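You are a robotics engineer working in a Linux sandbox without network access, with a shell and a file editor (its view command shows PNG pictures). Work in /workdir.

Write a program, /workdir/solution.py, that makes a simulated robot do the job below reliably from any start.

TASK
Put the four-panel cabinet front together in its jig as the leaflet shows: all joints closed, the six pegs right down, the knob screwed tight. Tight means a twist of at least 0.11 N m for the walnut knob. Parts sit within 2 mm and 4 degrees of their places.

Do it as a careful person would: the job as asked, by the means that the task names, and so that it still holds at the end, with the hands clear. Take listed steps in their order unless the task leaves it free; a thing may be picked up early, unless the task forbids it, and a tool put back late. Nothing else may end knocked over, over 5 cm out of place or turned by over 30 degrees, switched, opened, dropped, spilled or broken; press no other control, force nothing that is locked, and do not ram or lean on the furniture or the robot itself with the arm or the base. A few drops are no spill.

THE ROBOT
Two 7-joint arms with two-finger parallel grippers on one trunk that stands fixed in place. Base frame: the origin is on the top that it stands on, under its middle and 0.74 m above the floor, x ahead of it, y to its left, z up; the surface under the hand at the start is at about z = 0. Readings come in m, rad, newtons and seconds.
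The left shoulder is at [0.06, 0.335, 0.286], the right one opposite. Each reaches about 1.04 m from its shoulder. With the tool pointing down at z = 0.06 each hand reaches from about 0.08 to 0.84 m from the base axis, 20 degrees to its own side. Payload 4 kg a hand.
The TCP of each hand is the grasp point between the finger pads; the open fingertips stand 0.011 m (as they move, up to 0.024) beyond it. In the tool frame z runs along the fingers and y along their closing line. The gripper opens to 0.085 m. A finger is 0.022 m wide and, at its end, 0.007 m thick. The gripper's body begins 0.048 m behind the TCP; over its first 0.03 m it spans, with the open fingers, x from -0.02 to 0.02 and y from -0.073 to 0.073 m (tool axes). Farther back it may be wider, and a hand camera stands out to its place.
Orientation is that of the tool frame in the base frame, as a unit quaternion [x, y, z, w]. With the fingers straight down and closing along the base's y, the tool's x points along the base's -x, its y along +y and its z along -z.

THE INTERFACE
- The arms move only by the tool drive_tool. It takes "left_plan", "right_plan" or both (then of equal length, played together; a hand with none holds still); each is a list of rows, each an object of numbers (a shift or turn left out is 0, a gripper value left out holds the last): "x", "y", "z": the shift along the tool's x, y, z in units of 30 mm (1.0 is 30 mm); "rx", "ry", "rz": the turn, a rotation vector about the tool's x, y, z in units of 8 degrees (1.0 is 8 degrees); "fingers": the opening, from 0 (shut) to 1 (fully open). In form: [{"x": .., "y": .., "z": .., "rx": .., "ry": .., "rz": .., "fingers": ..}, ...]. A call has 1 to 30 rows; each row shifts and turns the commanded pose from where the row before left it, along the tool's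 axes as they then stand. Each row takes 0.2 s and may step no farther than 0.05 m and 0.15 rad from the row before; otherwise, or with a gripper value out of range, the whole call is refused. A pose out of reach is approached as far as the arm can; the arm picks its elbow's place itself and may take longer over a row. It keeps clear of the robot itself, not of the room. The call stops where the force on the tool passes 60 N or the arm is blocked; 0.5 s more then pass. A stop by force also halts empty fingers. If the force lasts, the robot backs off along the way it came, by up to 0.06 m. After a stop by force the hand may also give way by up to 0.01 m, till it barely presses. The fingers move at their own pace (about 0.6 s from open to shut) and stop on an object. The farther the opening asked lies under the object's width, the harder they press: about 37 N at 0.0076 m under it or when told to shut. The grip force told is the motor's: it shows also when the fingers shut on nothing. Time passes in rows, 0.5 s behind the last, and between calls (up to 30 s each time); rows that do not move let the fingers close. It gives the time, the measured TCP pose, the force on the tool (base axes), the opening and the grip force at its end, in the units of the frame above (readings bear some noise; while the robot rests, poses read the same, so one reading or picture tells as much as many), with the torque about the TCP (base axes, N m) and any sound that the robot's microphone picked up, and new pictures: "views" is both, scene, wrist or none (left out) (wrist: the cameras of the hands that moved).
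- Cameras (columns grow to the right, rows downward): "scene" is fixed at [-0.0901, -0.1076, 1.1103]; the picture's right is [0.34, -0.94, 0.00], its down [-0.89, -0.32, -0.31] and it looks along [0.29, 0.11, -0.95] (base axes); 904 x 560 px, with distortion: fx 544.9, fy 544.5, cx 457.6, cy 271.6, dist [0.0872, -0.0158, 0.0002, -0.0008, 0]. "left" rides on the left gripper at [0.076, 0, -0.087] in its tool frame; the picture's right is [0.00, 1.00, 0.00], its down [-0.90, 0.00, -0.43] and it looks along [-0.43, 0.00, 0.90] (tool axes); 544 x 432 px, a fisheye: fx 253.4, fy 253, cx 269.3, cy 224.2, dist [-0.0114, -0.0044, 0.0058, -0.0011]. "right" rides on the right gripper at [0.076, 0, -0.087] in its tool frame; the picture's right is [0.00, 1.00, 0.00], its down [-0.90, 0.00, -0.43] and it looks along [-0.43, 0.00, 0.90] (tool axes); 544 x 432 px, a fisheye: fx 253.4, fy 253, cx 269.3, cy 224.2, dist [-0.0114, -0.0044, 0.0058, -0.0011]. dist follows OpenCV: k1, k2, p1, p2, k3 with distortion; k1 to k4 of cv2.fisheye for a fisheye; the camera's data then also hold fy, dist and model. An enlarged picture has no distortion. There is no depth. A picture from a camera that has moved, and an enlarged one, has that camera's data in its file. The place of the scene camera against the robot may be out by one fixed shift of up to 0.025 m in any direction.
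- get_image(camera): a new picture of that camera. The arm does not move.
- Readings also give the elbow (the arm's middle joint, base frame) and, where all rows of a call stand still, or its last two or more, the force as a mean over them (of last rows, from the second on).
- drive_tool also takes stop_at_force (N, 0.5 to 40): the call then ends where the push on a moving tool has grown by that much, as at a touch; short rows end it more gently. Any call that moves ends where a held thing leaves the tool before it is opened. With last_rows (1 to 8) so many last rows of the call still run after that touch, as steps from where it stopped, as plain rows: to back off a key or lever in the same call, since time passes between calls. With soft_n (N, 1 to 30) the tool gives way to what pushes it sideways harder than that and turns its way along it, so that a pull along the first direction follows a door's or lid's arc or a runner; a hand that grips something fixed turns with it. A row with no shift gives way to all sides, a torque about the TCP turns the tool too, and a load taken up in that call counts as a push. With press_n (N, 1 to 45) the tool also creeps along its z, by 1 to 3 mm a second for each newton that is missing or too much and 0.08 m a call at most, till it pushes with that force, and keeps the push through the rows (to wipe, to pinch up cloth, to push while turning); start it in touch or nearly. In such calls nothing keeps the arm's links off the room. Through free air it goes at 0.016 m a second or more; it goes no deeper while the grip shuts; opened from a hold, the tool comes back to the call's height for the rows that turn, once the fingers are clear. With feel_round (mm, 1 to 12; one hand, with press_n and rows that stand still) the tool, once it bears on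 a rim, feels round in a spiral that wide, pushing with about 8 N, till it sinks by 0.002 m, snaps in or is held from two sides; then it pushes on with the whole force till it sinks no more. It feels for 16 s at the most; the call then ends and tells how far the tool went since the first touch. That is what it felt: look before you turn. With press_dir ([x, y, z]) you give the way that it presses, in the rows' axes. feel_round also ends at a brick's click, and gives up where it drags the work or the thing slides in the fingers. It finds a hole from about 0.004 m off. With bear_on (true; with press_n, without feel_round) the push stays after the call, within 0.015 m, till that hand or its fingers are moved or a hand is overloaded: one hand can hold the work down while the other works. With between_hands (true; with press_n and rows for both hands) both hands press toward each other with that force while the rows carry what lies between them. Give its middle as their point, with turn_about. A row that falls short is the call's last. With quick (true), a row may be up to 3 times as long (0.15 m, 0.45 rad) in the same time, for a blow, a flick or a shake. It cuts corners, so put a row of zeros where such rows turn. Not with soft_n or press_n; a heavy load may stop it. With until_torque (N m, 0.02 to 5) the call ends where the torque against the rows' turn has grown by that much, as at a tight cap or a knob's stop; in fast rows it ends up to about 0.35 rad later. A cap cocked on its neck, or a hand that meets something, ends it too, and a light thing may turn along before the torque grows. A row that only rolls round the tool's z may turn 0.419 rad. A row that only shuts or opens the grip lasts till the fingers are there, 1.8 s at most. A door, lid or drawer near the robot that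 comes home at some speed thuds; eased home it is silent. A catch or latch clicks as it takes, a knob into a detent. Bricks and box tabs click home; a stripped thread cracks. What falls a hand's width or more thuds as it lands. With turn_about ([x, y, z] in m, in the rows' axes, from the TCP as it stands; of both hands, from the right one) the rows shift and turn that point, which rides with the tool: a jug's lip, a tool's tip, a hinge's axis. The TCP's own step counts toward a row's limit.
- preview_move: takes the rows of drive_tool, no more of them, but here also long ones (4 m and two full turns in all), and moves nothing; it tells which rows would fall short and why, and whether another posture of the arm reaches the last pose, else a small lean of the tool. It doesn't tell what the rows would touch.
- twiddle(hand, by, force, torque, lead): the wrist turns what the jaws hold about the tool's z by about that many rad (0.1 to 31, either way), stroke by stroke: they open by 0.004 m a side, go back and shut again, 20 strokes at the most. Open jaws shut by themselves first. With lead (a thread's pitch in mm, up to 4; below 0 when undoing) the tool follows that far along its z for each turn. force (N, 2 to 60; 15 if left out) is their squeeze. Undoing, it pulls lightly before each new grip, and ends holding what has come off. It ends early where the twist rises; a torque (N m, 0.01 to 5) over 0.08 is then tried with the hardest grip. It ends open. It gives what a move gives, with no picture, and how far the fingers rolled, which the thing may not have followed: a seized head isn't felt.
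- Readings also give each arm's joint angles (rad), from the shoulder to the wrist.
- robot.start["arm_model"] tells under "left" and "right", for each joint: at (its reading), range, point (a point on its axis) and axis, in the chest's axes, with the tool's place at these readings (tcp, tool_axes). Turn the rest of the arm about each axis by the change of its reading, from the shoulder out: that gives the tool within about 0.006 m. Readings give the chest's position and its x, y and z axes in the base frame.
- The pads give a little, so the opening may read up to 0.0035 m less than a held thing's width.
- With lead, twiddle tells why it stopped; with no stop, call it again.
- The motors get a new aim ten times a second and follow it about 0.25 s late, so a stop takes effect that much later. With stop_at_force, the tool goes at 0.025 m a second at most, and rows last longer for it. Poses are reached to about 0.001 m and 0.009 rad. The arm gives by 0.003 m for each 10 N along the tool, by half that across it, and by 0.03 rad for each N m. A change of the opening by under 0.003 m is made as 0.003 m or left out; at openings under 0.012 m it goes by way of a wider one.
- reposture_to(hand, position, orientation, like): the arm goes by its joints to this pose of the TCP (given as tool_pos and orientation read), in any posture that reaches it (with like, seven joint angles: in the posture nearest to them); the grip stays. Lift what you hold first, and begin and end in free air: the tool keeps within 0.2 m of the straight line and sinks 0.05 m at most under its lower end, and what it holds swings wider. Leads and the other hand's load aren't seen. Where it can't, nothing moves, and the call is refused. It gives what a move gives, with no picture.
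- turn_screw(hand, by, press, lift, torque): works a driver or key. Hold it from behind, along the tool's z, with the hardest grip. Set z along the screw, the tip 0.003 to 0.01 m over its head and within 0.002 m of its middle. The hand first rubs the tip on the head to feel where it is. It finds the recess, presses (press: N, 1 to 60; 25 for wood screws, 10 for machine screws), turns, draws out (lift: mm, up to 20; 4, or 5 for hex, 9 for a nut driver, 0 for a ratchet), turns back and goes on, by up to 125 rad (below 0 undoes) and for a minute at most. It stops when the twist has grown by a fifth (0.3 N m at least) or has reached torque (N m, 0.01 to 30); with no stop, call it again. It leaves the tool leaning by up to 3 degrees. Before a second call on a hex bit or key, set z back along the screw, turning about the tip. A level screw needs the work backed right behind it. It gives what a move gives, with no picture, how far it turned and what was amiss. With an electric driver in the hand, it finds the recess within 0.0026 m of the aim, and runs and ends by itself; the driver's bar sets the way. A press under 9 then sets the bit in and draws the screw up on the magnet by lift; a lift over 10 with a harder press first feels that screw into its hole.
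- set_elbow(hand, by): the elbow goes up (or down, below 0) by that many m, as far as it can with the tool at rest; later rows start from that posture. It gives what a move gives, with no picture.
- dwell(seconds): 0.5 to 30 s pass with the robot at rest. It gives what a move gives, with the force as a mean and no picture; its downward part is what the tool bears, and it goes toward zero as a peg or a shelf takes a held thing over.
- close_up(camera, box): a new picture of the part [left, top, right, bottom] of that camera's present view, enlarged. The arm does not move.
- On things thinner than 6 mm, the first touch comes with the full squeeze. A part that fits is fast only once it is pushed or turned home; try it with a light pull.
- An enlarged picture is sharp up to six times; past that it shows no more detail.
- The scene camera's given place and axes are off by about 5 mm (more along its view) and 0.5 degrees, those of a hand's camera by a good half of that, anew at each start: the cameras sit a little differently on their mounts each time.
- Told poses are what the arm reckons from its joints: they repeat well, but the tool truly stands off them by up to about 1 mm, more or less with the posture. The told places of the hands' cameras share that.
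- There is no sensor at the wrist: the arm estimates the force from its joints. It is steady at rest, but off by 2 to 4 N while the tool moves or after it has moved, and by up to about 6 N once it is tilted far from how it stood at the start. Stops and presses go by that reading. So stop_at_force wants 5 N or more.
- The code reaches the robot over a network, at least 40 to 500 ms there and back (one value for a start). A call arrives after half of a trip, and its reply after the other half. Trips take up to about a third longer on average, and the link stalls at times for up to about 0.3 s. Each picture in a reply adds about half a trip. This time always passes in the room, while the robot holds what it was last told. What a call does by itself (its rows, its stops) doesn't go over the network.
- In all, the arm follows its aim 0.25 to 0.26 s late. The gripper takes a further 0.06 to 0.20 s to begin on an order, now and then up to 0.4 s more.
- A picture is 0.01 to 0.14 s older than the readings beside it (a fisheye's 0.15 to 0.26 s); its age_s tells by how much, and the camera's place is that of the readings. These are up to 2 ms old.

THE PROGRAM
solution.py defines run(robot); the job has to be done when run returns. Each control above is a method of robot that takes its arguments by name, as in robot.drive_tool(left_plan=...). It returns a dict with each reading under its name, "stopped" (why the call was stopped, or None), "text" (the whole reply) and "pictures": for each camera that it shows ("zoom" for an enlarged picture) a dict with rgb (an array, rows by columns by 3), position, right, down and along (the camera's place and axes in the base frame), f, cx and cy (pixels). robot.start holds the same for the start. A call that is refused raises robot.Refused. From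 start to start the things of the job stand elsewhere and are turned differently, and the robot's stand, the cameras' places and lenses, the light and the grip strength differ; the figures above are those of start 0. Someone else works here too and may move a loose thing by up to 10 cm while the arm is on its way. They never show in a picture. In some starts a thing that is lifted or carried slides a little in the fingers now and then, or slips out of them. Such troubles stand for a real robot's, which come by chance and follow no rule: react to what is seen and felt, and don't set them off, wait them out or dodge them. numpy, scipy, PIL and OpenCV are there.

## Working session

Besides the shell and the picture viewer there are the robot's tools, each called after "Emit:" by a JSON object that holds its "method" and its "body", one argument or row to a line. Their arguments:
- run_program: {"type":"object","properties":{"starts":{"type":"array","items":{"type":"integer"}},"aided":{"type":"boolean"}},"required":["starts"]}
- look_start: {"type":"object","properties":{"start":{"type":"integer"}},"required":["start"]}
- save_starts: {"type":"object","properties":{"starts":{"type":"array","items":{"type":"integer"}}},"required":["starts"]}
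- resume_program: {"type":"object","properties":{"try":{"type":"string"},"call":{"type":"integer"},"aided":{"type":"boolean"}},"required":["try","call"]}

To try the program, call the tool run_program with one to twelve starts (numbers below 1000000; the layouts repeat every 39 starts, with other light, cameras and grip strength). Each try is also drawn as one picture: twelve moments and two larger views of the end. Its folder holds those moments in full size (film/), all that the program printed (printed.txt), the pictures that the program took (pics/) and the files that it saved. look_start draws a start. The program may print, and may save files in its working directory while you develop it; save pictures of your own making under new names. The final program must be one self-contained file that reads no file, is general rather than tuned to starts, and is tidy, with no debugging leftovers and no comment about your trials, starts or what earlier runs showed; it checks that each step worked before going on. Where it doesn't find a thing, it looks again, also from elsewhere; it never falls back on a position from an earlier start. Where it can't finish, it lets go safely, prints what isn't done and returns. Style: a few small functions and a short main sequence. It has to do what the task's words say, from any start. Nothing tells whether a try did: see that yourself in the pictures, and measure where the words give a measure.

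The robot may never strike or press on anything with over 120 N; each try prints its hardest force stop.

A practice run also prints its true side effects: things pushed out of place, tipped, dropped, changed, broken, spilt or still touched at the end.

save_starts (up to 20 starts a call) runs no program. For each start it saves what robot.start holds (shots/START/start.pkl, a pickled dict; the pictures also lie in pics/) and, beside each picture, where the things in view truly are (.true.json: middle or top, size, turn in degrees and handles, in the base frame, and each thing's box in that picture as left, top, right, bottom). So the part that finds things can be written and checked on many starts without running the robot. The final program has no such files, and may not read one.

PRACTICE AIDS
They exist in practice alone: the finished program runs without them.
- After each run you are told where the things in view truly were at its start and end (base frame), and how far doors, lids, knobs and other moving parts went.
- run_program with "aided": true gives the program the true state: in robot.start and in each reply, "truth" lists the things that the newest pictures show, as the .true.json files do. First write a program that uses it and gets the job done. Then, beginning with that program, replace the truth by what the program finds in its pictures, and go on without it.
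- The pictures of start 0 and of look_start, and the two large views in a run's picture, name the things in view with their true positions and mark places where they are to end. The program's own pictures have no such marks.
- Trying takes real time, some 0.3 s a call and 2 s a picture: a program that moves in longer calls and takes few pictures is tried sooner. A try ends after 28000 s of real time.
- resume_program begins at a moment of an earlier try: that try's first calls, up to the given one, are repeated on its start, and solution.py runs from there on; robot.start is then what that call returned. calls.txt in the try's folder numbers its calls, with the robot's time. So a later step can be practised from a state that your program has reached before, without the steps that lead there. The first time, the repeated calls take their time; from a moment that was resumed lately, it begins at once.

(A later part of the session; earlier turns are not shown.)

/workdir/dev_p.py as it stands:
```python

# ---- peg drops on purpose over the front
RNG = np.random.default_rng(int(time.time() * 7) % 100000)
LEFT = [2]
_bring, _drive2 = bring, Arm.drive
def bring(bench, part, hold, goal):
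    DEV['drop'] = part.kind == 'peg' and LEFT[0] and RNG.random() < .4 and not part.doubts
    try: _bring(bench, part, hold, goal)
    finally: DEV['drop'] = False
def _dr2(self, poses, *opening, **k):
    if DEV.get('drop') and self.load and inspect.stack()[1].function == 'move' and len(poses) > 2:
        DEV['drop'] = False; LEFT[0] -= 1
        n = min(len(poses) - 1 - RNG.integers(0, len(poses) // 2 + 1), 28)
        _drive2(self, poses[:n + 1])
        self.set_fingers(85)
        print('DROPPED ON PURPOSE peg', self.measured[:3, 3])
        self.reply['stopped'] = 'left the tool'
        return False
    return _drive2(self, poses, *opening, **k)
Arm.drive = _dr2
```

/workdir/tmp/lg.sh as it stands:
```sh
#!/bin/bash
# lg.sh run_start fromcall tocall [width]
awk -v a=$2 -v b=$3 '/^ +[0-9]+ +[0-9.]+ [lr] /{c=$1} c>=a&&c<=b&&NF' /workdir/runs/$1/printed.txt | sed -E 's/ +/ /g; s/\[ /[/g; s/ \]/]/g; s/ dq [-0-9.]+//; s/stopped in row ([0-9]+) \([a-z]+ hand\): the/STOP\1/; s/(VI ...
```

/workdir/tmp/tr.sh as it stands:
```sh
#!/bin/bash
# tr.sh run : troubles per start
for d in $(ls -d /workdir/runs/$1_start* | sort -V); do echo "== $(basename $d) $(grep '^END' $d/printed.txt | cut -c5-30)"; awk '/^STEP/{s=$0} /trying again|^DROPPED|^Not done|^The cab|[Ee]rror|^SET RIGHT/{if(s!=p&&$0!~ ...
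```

Emit:
{"method": "run_program", "body": {
  "starts": [623,625,631,637,640,644,646,649,652,655,658,660],
  "aided": true
}}

```text
start 623: the program ran to its end; ended at 1279 s after 629 calls; force stops 0; side effects: none; picture: runs/029_start623/film.png
truly, at the start (base frame, m): plain stile middle [0.284, 0.209, 0.01], turned -5.0 degrees; knob stile middle [0.373, 0.277, 0.014], turned 0.0 degrees; end rail middle [0.479, 0.426, 0.01], turned -103.0 degrees; double-grooved rail middle [0.432, 0.357, 0.01], turned 90.0 degrees; end rail middle [0.264, 0.39, 0.01], turned -21.0 degrees; muntin bar middle [0.096, -0.149, 0.01], turned 113.0 degrees; raised panel middle [0.332, -0.233, 0.01], turned -90.0 degrees; raised panel middle [0.229, -0.251, 0.01], turned -90.0 degrees; muntin bar middle [0.483, -0.411, 0.01], turned -108.0 degrees; raised panel middle [0.33, -0.368, 0.01], turned -90.0 degrees; raised panel middle [0.208, -0.388, 0.01], turned -113.0 degrees; draw peg middle [0.42, -0.198, 0.029], turned -94.0 degrees; draw peg middle [0.418, -0.233, 0.029], turned -94.0 degrees; draw peg middle [0.415, -0.268, 0.029], turned -94.0 degrees; draw peg middle [0.413, -0.303, 0.029], turned -94.0 degrees; draw peg middle [0.411, -0.338, 0.029], turned -94.0 degrees
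truly, at the end (base frame, m): plain stile middle [0.422, 0.002, 0.022], turned -90.0 degrees; knob stile middle [0.285, 0.002, 0.026], turned 90.0 degrees; end rail middle [0.354, 0.116, 0.022], turned -90.0 degrees; double-grooved rail middle [0.353, 0.002, 0.022], turned 90.0 degrees; end rail middle [0.353, -0.112, 0.022], turned 90.0 degrees; muntin bar middle [0.353, -0.055, 0.022], turned 90.0 degrees; raised panel middle [0.386, 0.059, 0.022], turned -90.0 degrees; raised panel middle [0.321, 0.059, 0.022], turned -90.0 degrees; muntin bar middle [0.354, 0.059, 0.022], turned -90.0 degrees; raised panel middle [0.385, -0.055, 0.022], turned 90.0 degrees; raised panel middle [0.321, -0.055, 0.022], turned -90.0 degrees; draw peg middle [0.417, -0.112, 0.035], turned -98.0 degrees; draw peg middle [0.417, 0.002, 0.035], turned -92.0 degrees; draw peg middle [0.417, 0.116, 0.035], turned 101.0 degrees; draw peg middle [0.291, 0.116, 0.035], turned -33.0 degrees; draw peg middle [0.291, 0.002, 0.035], turned -56.0 degrees

start 625: the program ran to its end; ended at 963 s after 523 calls; force stops 0; side effects: none; picture: runs/029_start625/film.png
truly, at the start (base frame, m): plain stile middle [0.488, 0.078, 0.01], turned -91.0 degrees; knob stile middle [0.185, 0.205, 0.014], turned -2.0 degrees; end rail middle [0.318, 0.312, 0.01], turned -89.0 degrees; double-grooved rail middle [0.487, 0.374, 0.01], turned 150.0 degrees; end rail middle [0.319, 0.435, 0.01], turned 166.0 degrees; muntin bar middle [0.483, -0.487, 0.01], turned -38.0 degrees; raised panel middle [0.346, -0.244, 0.01], turned -94.0 degrees; raised panel middle [0.144, -0.176, 0.01], turned -62.0 degrees; muntin bar middle [0.303, -0.531, 0.01], turned -141.0 degrees; raised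 panel middle [0.341, -0.358, 0.01], turned -99.0 degrees; raised panel middle [0.199, -0.396, 0.01], turned -76.0 degrees; draw peg middle [0.421, -0.204, 0.029], turned -89.0 degrees; draw peg middle [0.422, -0.239, 0.029], turned -89.0 degrees; draw peg middle [0.422, -0.274, 0.029], turned -89.0 degrees; draw peg middle [0.423, -0.309, 0.029], turned -89.0 degrees; draw peg middle [0.423, -0.344, 0.029], turned -89.0 degrees
truly, at the end (base frame, m): plain stile middle [0.422, 0.002, 0.022], turned -90.0 degrees; knob stile middle [0.285, 0.002, 0.026], turned 90.0 degrees; end rail middle [0.354, 0.116, 0.022], turned -90.0 degrees; double-grooved rail middle [0.353, 0.002, 0.022], turned 90.0 degrees; end rail middle [0.353, -0.112, 0.022], turned 90.0 degrees; muntin bar middle [0.353, 0.059, 0.022], turned 91.0 degrees; raised panel middle [0.386, 0.06, 0.022], turned -90.0 degrees; raised panel middle [0.322, 0.06, 0.022], turned -89.0 degrees; muntin bar middle [0.353, -0.055, 0.022], turned -89.0 degrees; raised panel middle [0.386, -0.055, 0.022], turned -90.0 degrees; raised panel middle [0.321, -0.055, 0.022], turned -90.0 degrees; draw peg middle [0.417, -0.112, 0.035], turned -169.0 degrees; draw peg middle [0.421, -0.239, 0.029], turned -89.0 degrees; draw peg middle [0.422, -0.274, 0.029], turned -89.0 degrees; draw peg middle [0.422, -0.309, 0.029], turned -89.0 degrees; draw peg middle [0.423, -0.344, 0.029], turned -89.0 degrees

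start 631: the program ran to its end; ended at 1133 s after 543 calls; force stops 0; side effects: none; picture: runs/029_start631/film.png
truly, at the start (base frame, m): plain stile middle [0.391, 0.202, 0.01], turned -1.0 degrees; knob stile middle [0.411, 0.274, 0.014], turned -1.0 degrees; end rail middle [0.178, 0.466, 0.01], turned 103.0 degrees; double-grooved rail middle [0.576, 0.365, 0.01], turned 123.0 degrees; end rail middle [0.442, 0.411, 0.01], turned 178.0 degrees; muntin bar middle [0.12, -0.034, 0.01], turned -11.0 degrees; raised panel middle [0.403, -0.23, 0.01], turned -74.0 degrees; raised panel middle [0.166, -0.248, 0.01], turned -82.0 degrees; muntin bar middle [0.649, -0.345, 0.01], turned -144.0 degrees; raised panel middle [0.357, -0.362, 0.01], turned -100.0 degrees; raised panel middle [0.19, -0.374, 0.01], turned -113.0 degrees; draw peg middle [0.499, -0.117, 0.029], turned -96.0 degrees; draw peg middle [0.495, -0.151, 0.029], turned -96.0 degrees; draw peg middle [0.491, -0.186, 0.029], turned -96.0 degrees; draw peg middle [0.487, -0.221, 0.029], turned -96.0 degrees; draw peg middle [0.484, -0.256, 0.029], turned -96.0 degrees
truly, at the end (base frame, m): plain stile middle [0.422, 0.002, 0.022], turned -90.0 degrees; knob stile middle [0.285, 0.003, 0.026], turned 90.0 degrees; end rail middle [0.353, -0.112, 0.022], turned 90.0 degrees; double-grooved rail middle [0.353, 0.002, 0.022], turned 90.0 degrees; end rail middle [0.354, 0.116, 0.022], turned -90.0 degrees; muntin bar middle [0.353, 0.059, 0.022], turned 90.0 degrees; raised panel middle [0.384, -0.055, 0.022], turned -90.0 degrees; raised panel middle [0.321, 0.059, 0.022], turned -90.0 degrees; muntin bar middle [0.353, -0.055, 0.022], turned -90.0 degrees;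 raised panel middle [0.384, 0.059, 0.022], turned -90.0 degrees; raised panel middle [0.321, -0.054, 0.022], turned -90.0 degrees; draw peg middle [0.416, -0.112, 0.035], turned -102.0 degrees; draw peg middle [0.417, 0.002, 0.035], turned -90.0 degrees; draw peg middle [0.416, 0.116, 0.035], turned -56.0 degrees; draw peg middle [0.291, 0.116, 0.035], turned -56.0 degrees; draw peg middle [0.291, 0.003, 0.035], turned -55.0 degrees

start 637: the program ran to its end; ended at 964 s after 518 calls; force stops 0; side effects: none; picture: runs/029_start637/film.png
truly, at the start (base frame, m): plain stile middle [0.372, 0.195, 0.01], turned 0.0 degrees; knob stile middle [0.343, 0.276, 0.014], turned -173.0 degrees; end rail middle [0.303, 0.342, 0.01], turned -90.0 degrees; double-grooved rail middle [0.458, 0.438, 0.01], turned 129.0 degrees; end rail middle [0.256, 0.501, 0.01], turned 18.0 degrees; muntin bar middle [0.413, -0.242, 0.01], turned -90.0 degrees; raised panel middle [0.342, -0.224, 0.01], turned -97.0 degrees; raised panel middle [0.196, -0.242, 0.01], turned -97.0 degrees; muntin bar middle [0.346, -0.527, 0.01], turned 144.0 degrees; raised panel middle [0.326, -0.364, 0.01], turned -89.0 degrees; raised panel middle [0.196, -0.357, 0.01], turned -102.0 degrees; draw peg middle [0.46, -0.227, 0.029], turned -86.0 degrees; draw peg middle [0.463, -0.262, 0.029], turned -86.0 degrees; draw peg middle [0.465, -0.297, 0.029], turned -86.0 degrees; draw peg middle [0.468, -0.332, 0.029], turned -86.0 degrees; draw peg middle [0.471, -0.367, 0.029], turned -86.0 degrees
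truly, at the end (base frame, m): plain stile middle [0.422, 0.002, 0.022], turned -90.0 degrees; knob stile middle [0.285, 0.002, 0.026], turned 90.0 degrees; end rail middle [0.353, -0.112, 0.022], turned 90.0 degrees; double-grooved rail middle [0.353, 0.002, 0.022], turned 90.0 degrees; end rail middle [0.354, 0.116, 0.022], turned -90.0 degrees; muntin bar middle [0.354, -0.055, 0.022], turned -90.0 degrees; raised panel middle [0.386, 0.059, 0.022], turned -90.0 degrees; raised panel middle [0.321, 0.059, 0.022], turned 90.0 degrees; muntin bar middle [0.353, 0.059, 0.022], turned -90.0 degrees; raised panel middle [0.386, -0.055, 0.022], turned 90.0 degrees; raised panel middle [0.321, -0.055, 0.022], turned -90.0 degrees; draw peg middle [0.416, -0.112, 0.035], turned -107.0 degrees; draw peg middle [0.463, -0.262, 0.029], turned -86.0 degrees; draw peg middle [0.465, -0.297, 0.029], turned -86.0 degrees; draw peg middle [0.468, -0.332, 0.029], turned -86.0 degrees; draw peg middle [0.471, -0.367, 0.029], turned -86.0 degrees

start 640: the program ran to its end; ended at 1189 s after 496 calls; force stops 0; side effects: none; picture: runs/029_start640/film.png
truly, at the start (base frame, m): plain stile middle [0.374, 0.014, 0.01], turned -2.0 degrees; knob stile middle [0.372, 0.189, 0.014], turned -103.0 degrees; end rail middle [0.129, -0.061, 0.01], turned 126.0 degrees; double-grooved rail middle [0.607, 0.172, 0.01], turned 129.0 degrees; end rail middle [0.167, 0.2, 0.01], turned 103.0 degrees; muntin bar middle [0.219, -0.649, 0.01], turned -10.0 degrees; raised panel middle [0.331, -0.444, 0.01], turned -80.0 degrees; raised panel middle [0.173, -0.42, 0.01], turned -120.0 degrees; muntin bar middle [0.575, -0.489, 0.01], turned 55.0 degrees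; raised panel middle [0.337, -0.563, 0.01], turned -90.0 degrees; raised panel middle [0.232, -0.549, 0.01], turned -90.0 degrees; draw peg middle [0.451, -0.443, 0.029], turned -103.0 degrees; draw peg middle [0.444, -0.477, 0.029], turned -103.0 degrees; draw peg middle [0.436, -0.511, 0.029], turned -103.0 degrees; draw peg middle [0.429, -0.546, 0.029], turned -103.0 degrees; draw peg middle [0.421, -0.58, 0.029], turned -103.0 degrees
truly, at the end (base frame, m): plain stile middle [0.422, -0.198, 0.022], turned -90.0 degrees; knob stile middle [0.285, -0.198, 0.026], turned 90.0 degrees; end rail middle [0.353, -0.084, 0.022], turned -90.0 degrees; double-grooved rail middle [0.353, -0.198, 0.022], turned 90.0 degrees; end rail middle [0.353, -0.312, 0.022], turned 90.0 degrees; muntin bar middle [0.353, -0.141, 0.022], turned 90.0 degrees; raised panel middle [0.321, -0.141, 0.022], turned 90.0 degrees; raised panel middle [0.321, -0.255, 0.022], turned -90.0 degrees; muntin bar middle [0.353, -0.255, 0.022], turned -90.0 degrees; raised panel middle [0.384, -0.255, 0.022], turned -90.0 degrees; raised panel middle [0.385, -0.141, 0.022], turned 89.0 degrees; draw peg middle [0.417, -0.312, 0.035], turned -102.0 degrees; draw peg middle [0.416, -0.198, 0.035], turned -57.0 degrees; draw peg middle [0.416, -0.084, 0.035], turned -29.0 degrees; draw peg middle [0.29, -0.084, 0.035], turned -7.0 degrees; draw peg middle [0.29, -0.198, 0.035], turned -34.0 degrees

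start 644: the program ran to its end; ended at 1147 s after 604 calls; force stops 0; side effects: none; picture: runs/029_start644/film.png
truly, at the start (base frame, m): plain stile middle [0.324, 0.122, 0.01], turned 5.0 degrees; knob stile middle [0.385, 0.186, 0.014], turned -2.0 degrees; end rail middle [0.29, 0.241, 0.01], turned -93.0 degrees; double-grooved rail middle [0.552, 0.311, 0.01], turned 134.0 degrees; end rail middle [0.383, 0.358, 0.01], turned -157.0 degrees; muntin bar middle [0.499, -0.245, 0.01], turned 76.0 degrees; raised panel middle [0.328, -0.336, 0.01], turned -89.0 degrees; raised panel middle [0.162, -0.264, 0.01], turned -70.0 degrees; muntin bar middle [0.103, -0.559, 0.01], turned -58.0 degrees; raised panel middle [0.327, -0.453, 0.01], turned -90.0 degrees; raised panel middle [0.243, -0.452, 0.01], turned -70.0 degrees; draw peg middle [0.415, -0.363, 0.029], turned -72.0 degrees; draw peg middle [0.426, -0.396, 0.029], turned -72.0 degrees; draw peg middle [0.437, -0.429, 0.029], turned -72.0 degrees; draw peg middle [0.447, -0.463, 0.029], turned -72.0 degrees; draw peg middle [0.458, -0.496, 0.029], turned -72.0 degrees
truly, at the end (base frame, m): plain stile middle [0.422, -0.098, 0.022], turned -90.0 degrees; knob stile middle [0.284, -0.099, 0.026], turned 90.0 degrees; end rail middle [0.353, -0.213, 0.022], turned 90.0 degrees; double-grooved rail middle [0.353, -0.098, 0.022], turned 90.0 degrees; end rail middle [0.353, 0.016, 0.022], turned -90.0 degrees; muntin bar middle [0.353, -0.041, 0.022], turned 91.0 degrees; raised panel middle [0.322, -0.041, 0.022], turned 90.0 degrees; raised panel middle [0.321, -0.155, 0.022], turned -90.0 degrees; muntin bar middle [0.353, -0.155, 0.022], turned 90.0 degrees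; raised panel middle [0.386, -0.041, 0.022], turned 90.0 degrees; raised panel middle [0.386, -0.156, 0.022], turned 90.0 degrees; draw peg middle [0.417, -0.212, 0.035], turned -43.0 degrees; draw peg middle [0.417, -0.098, 0.035], turned -30.0 degrees; draw peg middle [0.521, -0.065, 0.004], turned -89.0 degrees; draw peg middle [0.447, -0.463, 0.029], turned -72.0 degrees; draw peg middle [0.458, -0.496, 0.029], turned -72.0 degrees

start 646: the program ran to its end; ended at 1219 s after 577 calls; force stops 0; side effects: none; picture: runs/029_start646/film.png
truly, at the start (base frame, m): plain stile middle [0.506, -0.213, 0.01], turned -87.0 degrees; knob stile middle [0.115, 0.064, 0.014], turned -83.0 degrees; end rail middle [0.308, 0.06, 0.01], turned -79.0 degrees; double-grooved rail middle [0.339, 0.237, 0.01], turned 0.0 degrees; end rail middle [0.234, 0.28, 0.01], turned -30.0 degrees; muntin bar middle [0.398, -0.425, 0.01], turned -95.0 degrees; raised panel middle [0.331, -0.423, 0.01], turned -94.0 degrees; raised panel middle [0.214, -0.447, 0.01], turned -111.0 degrees; muntin bar middle [0.471, -0.685, 0.01], turned -130.0 degrees; raised panel middle [0.39, -0.566, 0.01], turned -98.0 degrees; raised panel middle [0.285, -0.58, 0.01], turned -114.0 degrees; draw peg middle [0.472, -0.409, 0.029], turned -86.0 degrees; draw peg middle [0.475, -0.444, 0.029], turned -86.0 degrees; draw peg middle [0.477, -0.478, 0.029], turned -86.0 degrees; draw peg middle [0.48, -0.513, 0.029], turned -86.0 degrees; draw peg middle [0.483, -0.548, 0.029], turned -86.0 degrees
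truly, at the end (base frame, m): plain stile middle [0.422, -0.199, 0.022], turned -90.0 degrees; knob stile middle [0.284, -0.198, 0.026], turned 90.0 degrees; end rail middle [0.353, -0.084, 0.022], turned -90.0 degrees; double-grooved rail middle [0.353, -0.198, 0.022], turned -90.0 degrees; end rail middle [0.353, -0.312, 0.022], turned 90.0 degrees; muntin bar middle [0.354, -0.141, 0.022], turned 90.0 degrees; raised panel middle [0.322, -0.141, 0.022], turned 90.0 degrees; raised panel middle [0.321, -0.256, 0.022], turned 90.0 degrees; muntin bar middle [0.354, -0.255, 0.022], turned -90.0 degrees; raised panel middle [0.386, -0.141, 0.022], turned 90.0 degrees; raised panel middle [0.386, -0.255, 0.022], turned -90.0 degrees; draw peg middle [0.417, -0.312, 0.035], turned -89.0 degrees; draw peg middle [0.416, -0.199, 0.035], turned -34.0 degrees; draw peg middle [0.416, -0.085, 0.035], turned -30.0 degrees; draw peg middle [0.29, -0.084, 0.035], turned 11.0 degrees; draw peg middle [0.482, -0.548, 0.029], turned -85.0 degrees

start 649: the program ran to its end; ended at 1008 s after 428 calls; force stops 0; side effects: none; picture: runs/029_start649/film.png
truly, at the start (base frame, m): plain stile middle [0.373, 0.212, 0.01], turned 0.0 degrees; knob stile middle [0.373, 0.277, 0.014], turned 0.0 degrees; end rail middle [0.179, 0.247, 0.01], turned -7.0 degrees; double-grooved rail middle [0.589, 0.384, 0.01], turned 56.0 degrees; end rail middle [0.368, 0.424, 0.01], turned 21.0 degrees; muntin bar middle [0.405, -0.326, 0.01], turned 89.0 degrees; raised panel middle [0.339, -0.222, 0.01], turned -93.0 degrees; raised panel middle [0.152, -0.184, 0.01], turned -109.0 degrees; muntin bar middle [0.552, -0.263, 0.01], turned 74.0 degrees; raised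 panel middle [0.345, -0.363, 0.01], turned -92.0 degrees; raised panel middle [0.249, -0.368, 0.01], turned -87.0 degrees; draw peg middle [0.474, -0.189, 0.029], turned -90.0 degrees; draw peg middle [0.474, -0.224, 0.029], turned -90.0 degrees; draw peg middle [0.474, -0.259, 0.029], turned -90.0 degrees; draw peg middle [0.473, -0.294, 0.029], turned -90.0 degrees; draw peg middle [0.473, -0.329, 0.029], turned -90.0 degrees
truly, at the end (base frame, m): plain stile middle [0.422, 0.001, 0.022], turned -90.0 degrees; knob stile middle [0.284, 0.002, 0.026], turned 90.0 degrees; end rail middle [0.353, -0.112, 0.022], turned 90.0 degrees; double-grooved rail middle [0.353, 0.002, 0.022], turned 90.0 degrees; end rail middle [0.353, 0.116, 0.022], turned -90.0 degrees; muntin bar middle [0.353, 0.059, 0.022], turned 91.0 degrees; raised panel middle [0.386, 0.059, 0.022], turned -90.0 degrees; raised panel middle [0.321, 0.059, 0.022], turned -90.0 degrees; muntin bar middle [0.354, -0.055, 0.022], turned 90.0 degrees; raised panel middle [0.386, -0.055, 0.022], turned 90.0 degrees; raised panel middle [0.322, -0.055, 0.022], turned 89.0 degrees; draw peg middle [0.416, -0.113, 0.035], turned -94.0 degrees; draw peg middle [0.416, 0.001, 0.035], turned -63.0 degrees; draw peg middle [0.464, 0.069, 0.004], turned 0.0 degrees; draw peg middle [0.473, -0.297, 0.029], turned -91.0 degrees; draw peg middle [0.473, -0.332, 0.029], turned -90.0 degrees

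start 652: the program ran to its end; ended at 990 s after 545 calls; force stops 0; side effects: none; picture: runs/029_start652/film.png
truly, at the start (base frame, m): plain stile middle [0.176, 0.184, 0.01], turned -158.0 degrees; knob stile middle [0.409, 0.286, 0.014], turned -2.0 degrees; end rail middle [0.524, 0.473, 0.01], turned -139.0 degrees; double-grooved rail middle [0.384, 0.349, 0.01], turned -86.0 degrees; end rail middle [0.178, 0.393, 0.01], turned -178.0 degrees; muntin bar middle [0.591, -0.312, 0.01], turned 71.0 degrees; raised panel middle [0.354, -0.248, 0.01], turned -67.0 degrees; raised panel middle [0.155, -0.164, 0.01], turned -68.0 degrees; muntin bar middle [0.307, -0.512, 0.01], turned -88.0 degrees; raised panel middle [0.36, -0.366, 0.01], turned -88.0 degrees; raised panel middle [0.217, -0.362, 0.01], turned -83.0 degrees; draw peg middle [0.461, -0.199, 0.029], turned -83.0 degrees; draw peg middle [0.465, -0.233, 0.029], turned -83.0 degrees; draw peg middle [0.469, -0.268, 0.029], turned -83.0 degrees; draw peg middle [0.473, -0.303, 0.029], turned -83.0 degrees; draw peg middle [0.477, -0.338, 0.029], turned -83.0 degrees
truly, at the end (base frame, m): plain stile middle [0.422, 0.001, 0.022], turned -90.0 degrees; knob stile middle [0.285, 0.002, 0.026], turned 90.0 degrees; end rail middle [0.353, 0.116, 0.022], turned -90.0 degrees; double-grooved rail middle [0.353, 0.002, 0.022], turned -90.0 degrees; end rail middle [0.353, -0.112, 0.022], turned 90.0 degrees; muntin bar middle [0.354, -0.055, 0.022], turned 91.0 degrees; raised panel middle [0.386, -0.055, 0.022], turned 90.0 degrees; raised panel middle [0.321, 0.059, 0.022], turned -90.0 degrees; muntin bar middle [0.354, 0.059, 0.022], turned -90.0 degrees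; raised panel middle [0.386, 0.059, 0.022], turned 90.0 degrees; raised panel middle [0.321, -0.054, 0.022], turned -90.0 degrees; draw peg middle [0.417, -0.113, 0.035], turned -48.0 degrees; draw peg middle [0.465, -0.233, 0.029], turned -83.0 degrees; draw peg middle [0.469, -0.268, 0.029], turned -83.0 degrees; draw peg middle [0.473, -0.303, 0.029], turned -83.0 degrees; draw peg middle [0.477, -0.338, 0.029], turned -83.0 degrees

start 655: the program ran to its end; ended at 1167 s after 503 calls; force stops 0; side effects: none; picture: runs/029_start655/film.png
truly, at the start (base frame, m): plain stile middle [0.373, 0.314, 0.01], turned 4.0 degrees; knob stile middle [0.169, 0.421, 0.014], turned 176.0 degrees; end rail middle [0.168, 0.178, 0.01], turned 15.0 degrees; double-grooved rail middle [0.487, 0.438, 0.01], turned 41.0 degrees; end rail middle [0.244, 0.548, 0.01], turned -148.0 degrees; muntin bar middle [0.568, -0.274, 0.01], turned 58.0 degrees; raised panel middle [0.355, -0.13, 0.01], turned -89.0 degrees; raised panel middle [0.15, -0.119, 0.01], turned -118.0 degrees; muntin bar middle [0.416, -0.403, 0.01], turned 9.0 degrees; raised panel middle [0.376, -0.262, 0.01], turned -80.0 degrees; raised panel middle [0.271, -0.259, 0.01], turned -71.0 degrees; draw peg middle [0.449, -0.104, 0.029], turned -81.0 degrees; draw peg middle [0.454, -0.139, 0.029], turned -81.0 degrees; draw peg middle [0.46, -0.174, 0.029], turned -81.0 degrees; draw peg middle [0.465, -0.208, 0.029], turned -81.0 degrees; draw peg middle [0.47, -0.243, 0.029], turned -81.0 degrees
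truly, at the end (base frame, m): plain stile middle [0.422, 0.102, 0.022], turned -90.0 degrees; knob stile middle [0.285, 0.102, 0.026], turned 90.0 degrees; end rail middle [0.353, -0.012, 0.022], turned 90.0 degrees; double-grooved rail middle [0.354, 0.102, 0.022], turned 90.0 degrees; end rail middle [0.354, 0.216, 0.022], turned -90.0 degrees; muntin bar middle [0.353, 0.045, 0.022], turned 90.0 degrees; raised panel middle [0.385, 0.045, 0.022], turned -90.0 degrees; raised panel middle [0.385, 0.158, 0.022], turned -90.0 degrees; muntin bar middle [0.354, 0.158, 0.022], turned 90.0 degrees; raised panel middle [0.322, 0.158, 0.022], turned -90.0 degrees; raised panel middle [0.322, 0.045, 0.022], turned 90.0 degrees; draw peg middle [0.417, -0.012, 0.035], turned -56.0 degrees; draw peg middle [0.417, 0.102, 0.035], turned -60.0 degrees; draw peg middle [0.417, 0.216, 0.035], turned -59.0 degrees; draw peg middle [0.291, 0.216, 0.035], turned 11.0 degrees; draw peg middle [0.291, 0.102, 0.035], turned -32.0 degrees

start 658: the program ran to its end; ended at 1075 s after 498 calls; force stops 0; side effects: none; picture: runs/029_start658/film.png
truly, at the start (base frame, m): plain stile middle [0.228, 0.206, 0.01], turned 13.0 degrees; knob stile middle [0.493, 0.017, 0.014], turned 84.0 degrees; end rail middle [0.297, 0.334, 0.01], turned -66.0 degrees; double-grooved rail middle [0.424, 0.382, 0.01], turned -7.0 degrees; end rail middle [0.492, 0.229, 0.01], turned -92.0 degrees; muntin bar middle [0.175, 0.017, 0.01], turned -37.0 degrees; raised panel middle [0.377, -0.277, 0.01], turned -86.0 degrees; raised panel middle [0.275, -0.286, 0.01], turned -73.0 degrees; muntin bar middle [0.088, -0.174, 0.01], turned -84.0 degrees; raised panel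 middle [0.349, -0.413, 0.01], turned -67.0 degrees; raised panel middle [0.223, -0.422, 0.01], turned -107.0 degrees; draw peg middle [0.5, -0.274, 0.029], turned -101.0 degrees; draw peg middle [0.493, -0.308, 0.029], turned -101.0 degrees; draw peg middle [0.487, -0.342, 0.029], turned -101.0 degrees; draw peg middle [0.481, -0.377, 0.029], turned -101.0 degrees; draw peg middle [0.474, -0.411, 0.029], turned -101.0 degrees
truly, at the end (base frame, m): plain stile middle [0.422, -0.048, 0.022], turned -90.0 degrees; knob stile middle [0.285, -0.048, 0.026], turned 90.0 degrees; end rail middle [0.353, -0.162, 0.022], turned 90.0 degrees; double-grooved rail middle [0.353, -0.048, 0.022], turned -90.0 degrees; end rail middle [0.354, 0.066, 0.022], turned -90.0 degrees; muntin bar middle [0.353, 0.009, 0.022], turned -90.0 degrees; raised panel middle [0.385, -0.106, 0.022], turned -90.0 degrees; raised panel middle [0.322, 0.009, 0.022], turned -91.0 degrees; muntin bar middle [0.353, -0.105, 0.022], turned -90.0 degrees; raised panel middle [0.385, 0.009, 0.022], turned 90.0 degrees; raised panel middle [0.322, -0.105, 0.022], turned -91.0 degrees; draw peg middle [0.416, -0.163, 0.035], turned -101.0 degrees; draw peg middle [0.417, -0.049, 0.035], turned -61.0 degrees; draw peg middle [0.417, 0.066, 0.035], turned -57.0 degrees; draw peg middle [0.291, 0.066, 0.035], turned -34.0 degrees; draw peg middle [0.291, -0.048, 0.035], turned -100.0 degrees

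start 660: the program ran to its end; ended at 484 s after 257 calls; force stops 0; side effects: none; picture: runs/029_start660/film.png
truly, at the start (base frame, m): plain stile middle [0.151, 0.227, 0.01], turned -1.0 degrees; knob stile middle [0.505, 0.097, 0.014], turned -85.0 degrees; end rail middle [0.198, 0.455, 0.01], turned 80.0 degrees; double-grooved rail middle [0.519, 0.421, 0.01], turned -175.0 degrees; end rail middle [0.381, 0.259, 0.01], turned 117.0 degrees; muntin bar middle [0.215, -0.441, 0.01], turned 172.0 degrees; raised panel middle [0.348, -0.253, 0.01], turned -95.0 degrees; raised panel middle [0.166, -0.168, 0.01], turned -64.0 degrees; muntin bar middle [0.454, -0.434, 0.01], turned -124.0 degrees; raised panel middle [0.354, -0.365, 0.01], turned -92.0 degrees; raised panel middle [0.152, -0.359, 0.01], turned -94.0 degrees; draw peg middle [0.505, -0.13, 0.029], turned -111.0 degrees; draw peg middle [0.492, -0.163, 0.029], turned -111.0 degrees; draw peg middle [0.479, -0.196, 0.029], turned -111.0 degrees; draw peg middle [0.467, -0.228, 0.029], turned -111.0 degrees; draw peg middle [0.454, -0.261, 0.029], turned -111.0 degrees
truly, at the end (base frame, m): plain stile middle [0.422, 0.002, 0.022], turned -90.0 degrees; knob stile middle [0.505, 0.097, 0.014], turned -85.0 degrees; end rail middle [0.353, -0.112, 0.022], turned 91.0 degrees; double-grooved rail middle [0.353, 0.003, 0.022], turned 89.0 degrees; end rail middle [0.353, 0.116, 0.022], turned -90.0 degrees; muntin bar middle [0.353, -0.055, 0.022], turned -89.0 degrees; raised panel middle [0.386, 0.059, 0.022], turned -90.0 degrees; raised panel middle [0.247, 0.058, 0.022], turned -90.0 degrees; muntin bar middle [0.351, 0.06, 0.022], turned -89.0 degrees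; raised panel middle [0.386, -0.055, 0.022], turned 90.0 degrees; raised panel middle [0.152, -0.359, 0.01], turned -94.0 degrees; draw peg middle [0.505, -0.13, 0.029], turned -111.0 degrees; draw peg middle [0.492, -0.163, 0.029], turned -111.0 degrees; draw peg middle [0.479, -0.196, 0.029], turned -111.0 degrees; draw peg middle [0.467, -0.228, 0.029], turned -111.0 degrees; draw peg middle [0.454, -0.261, 0.029], turned -111.0 degrees
```

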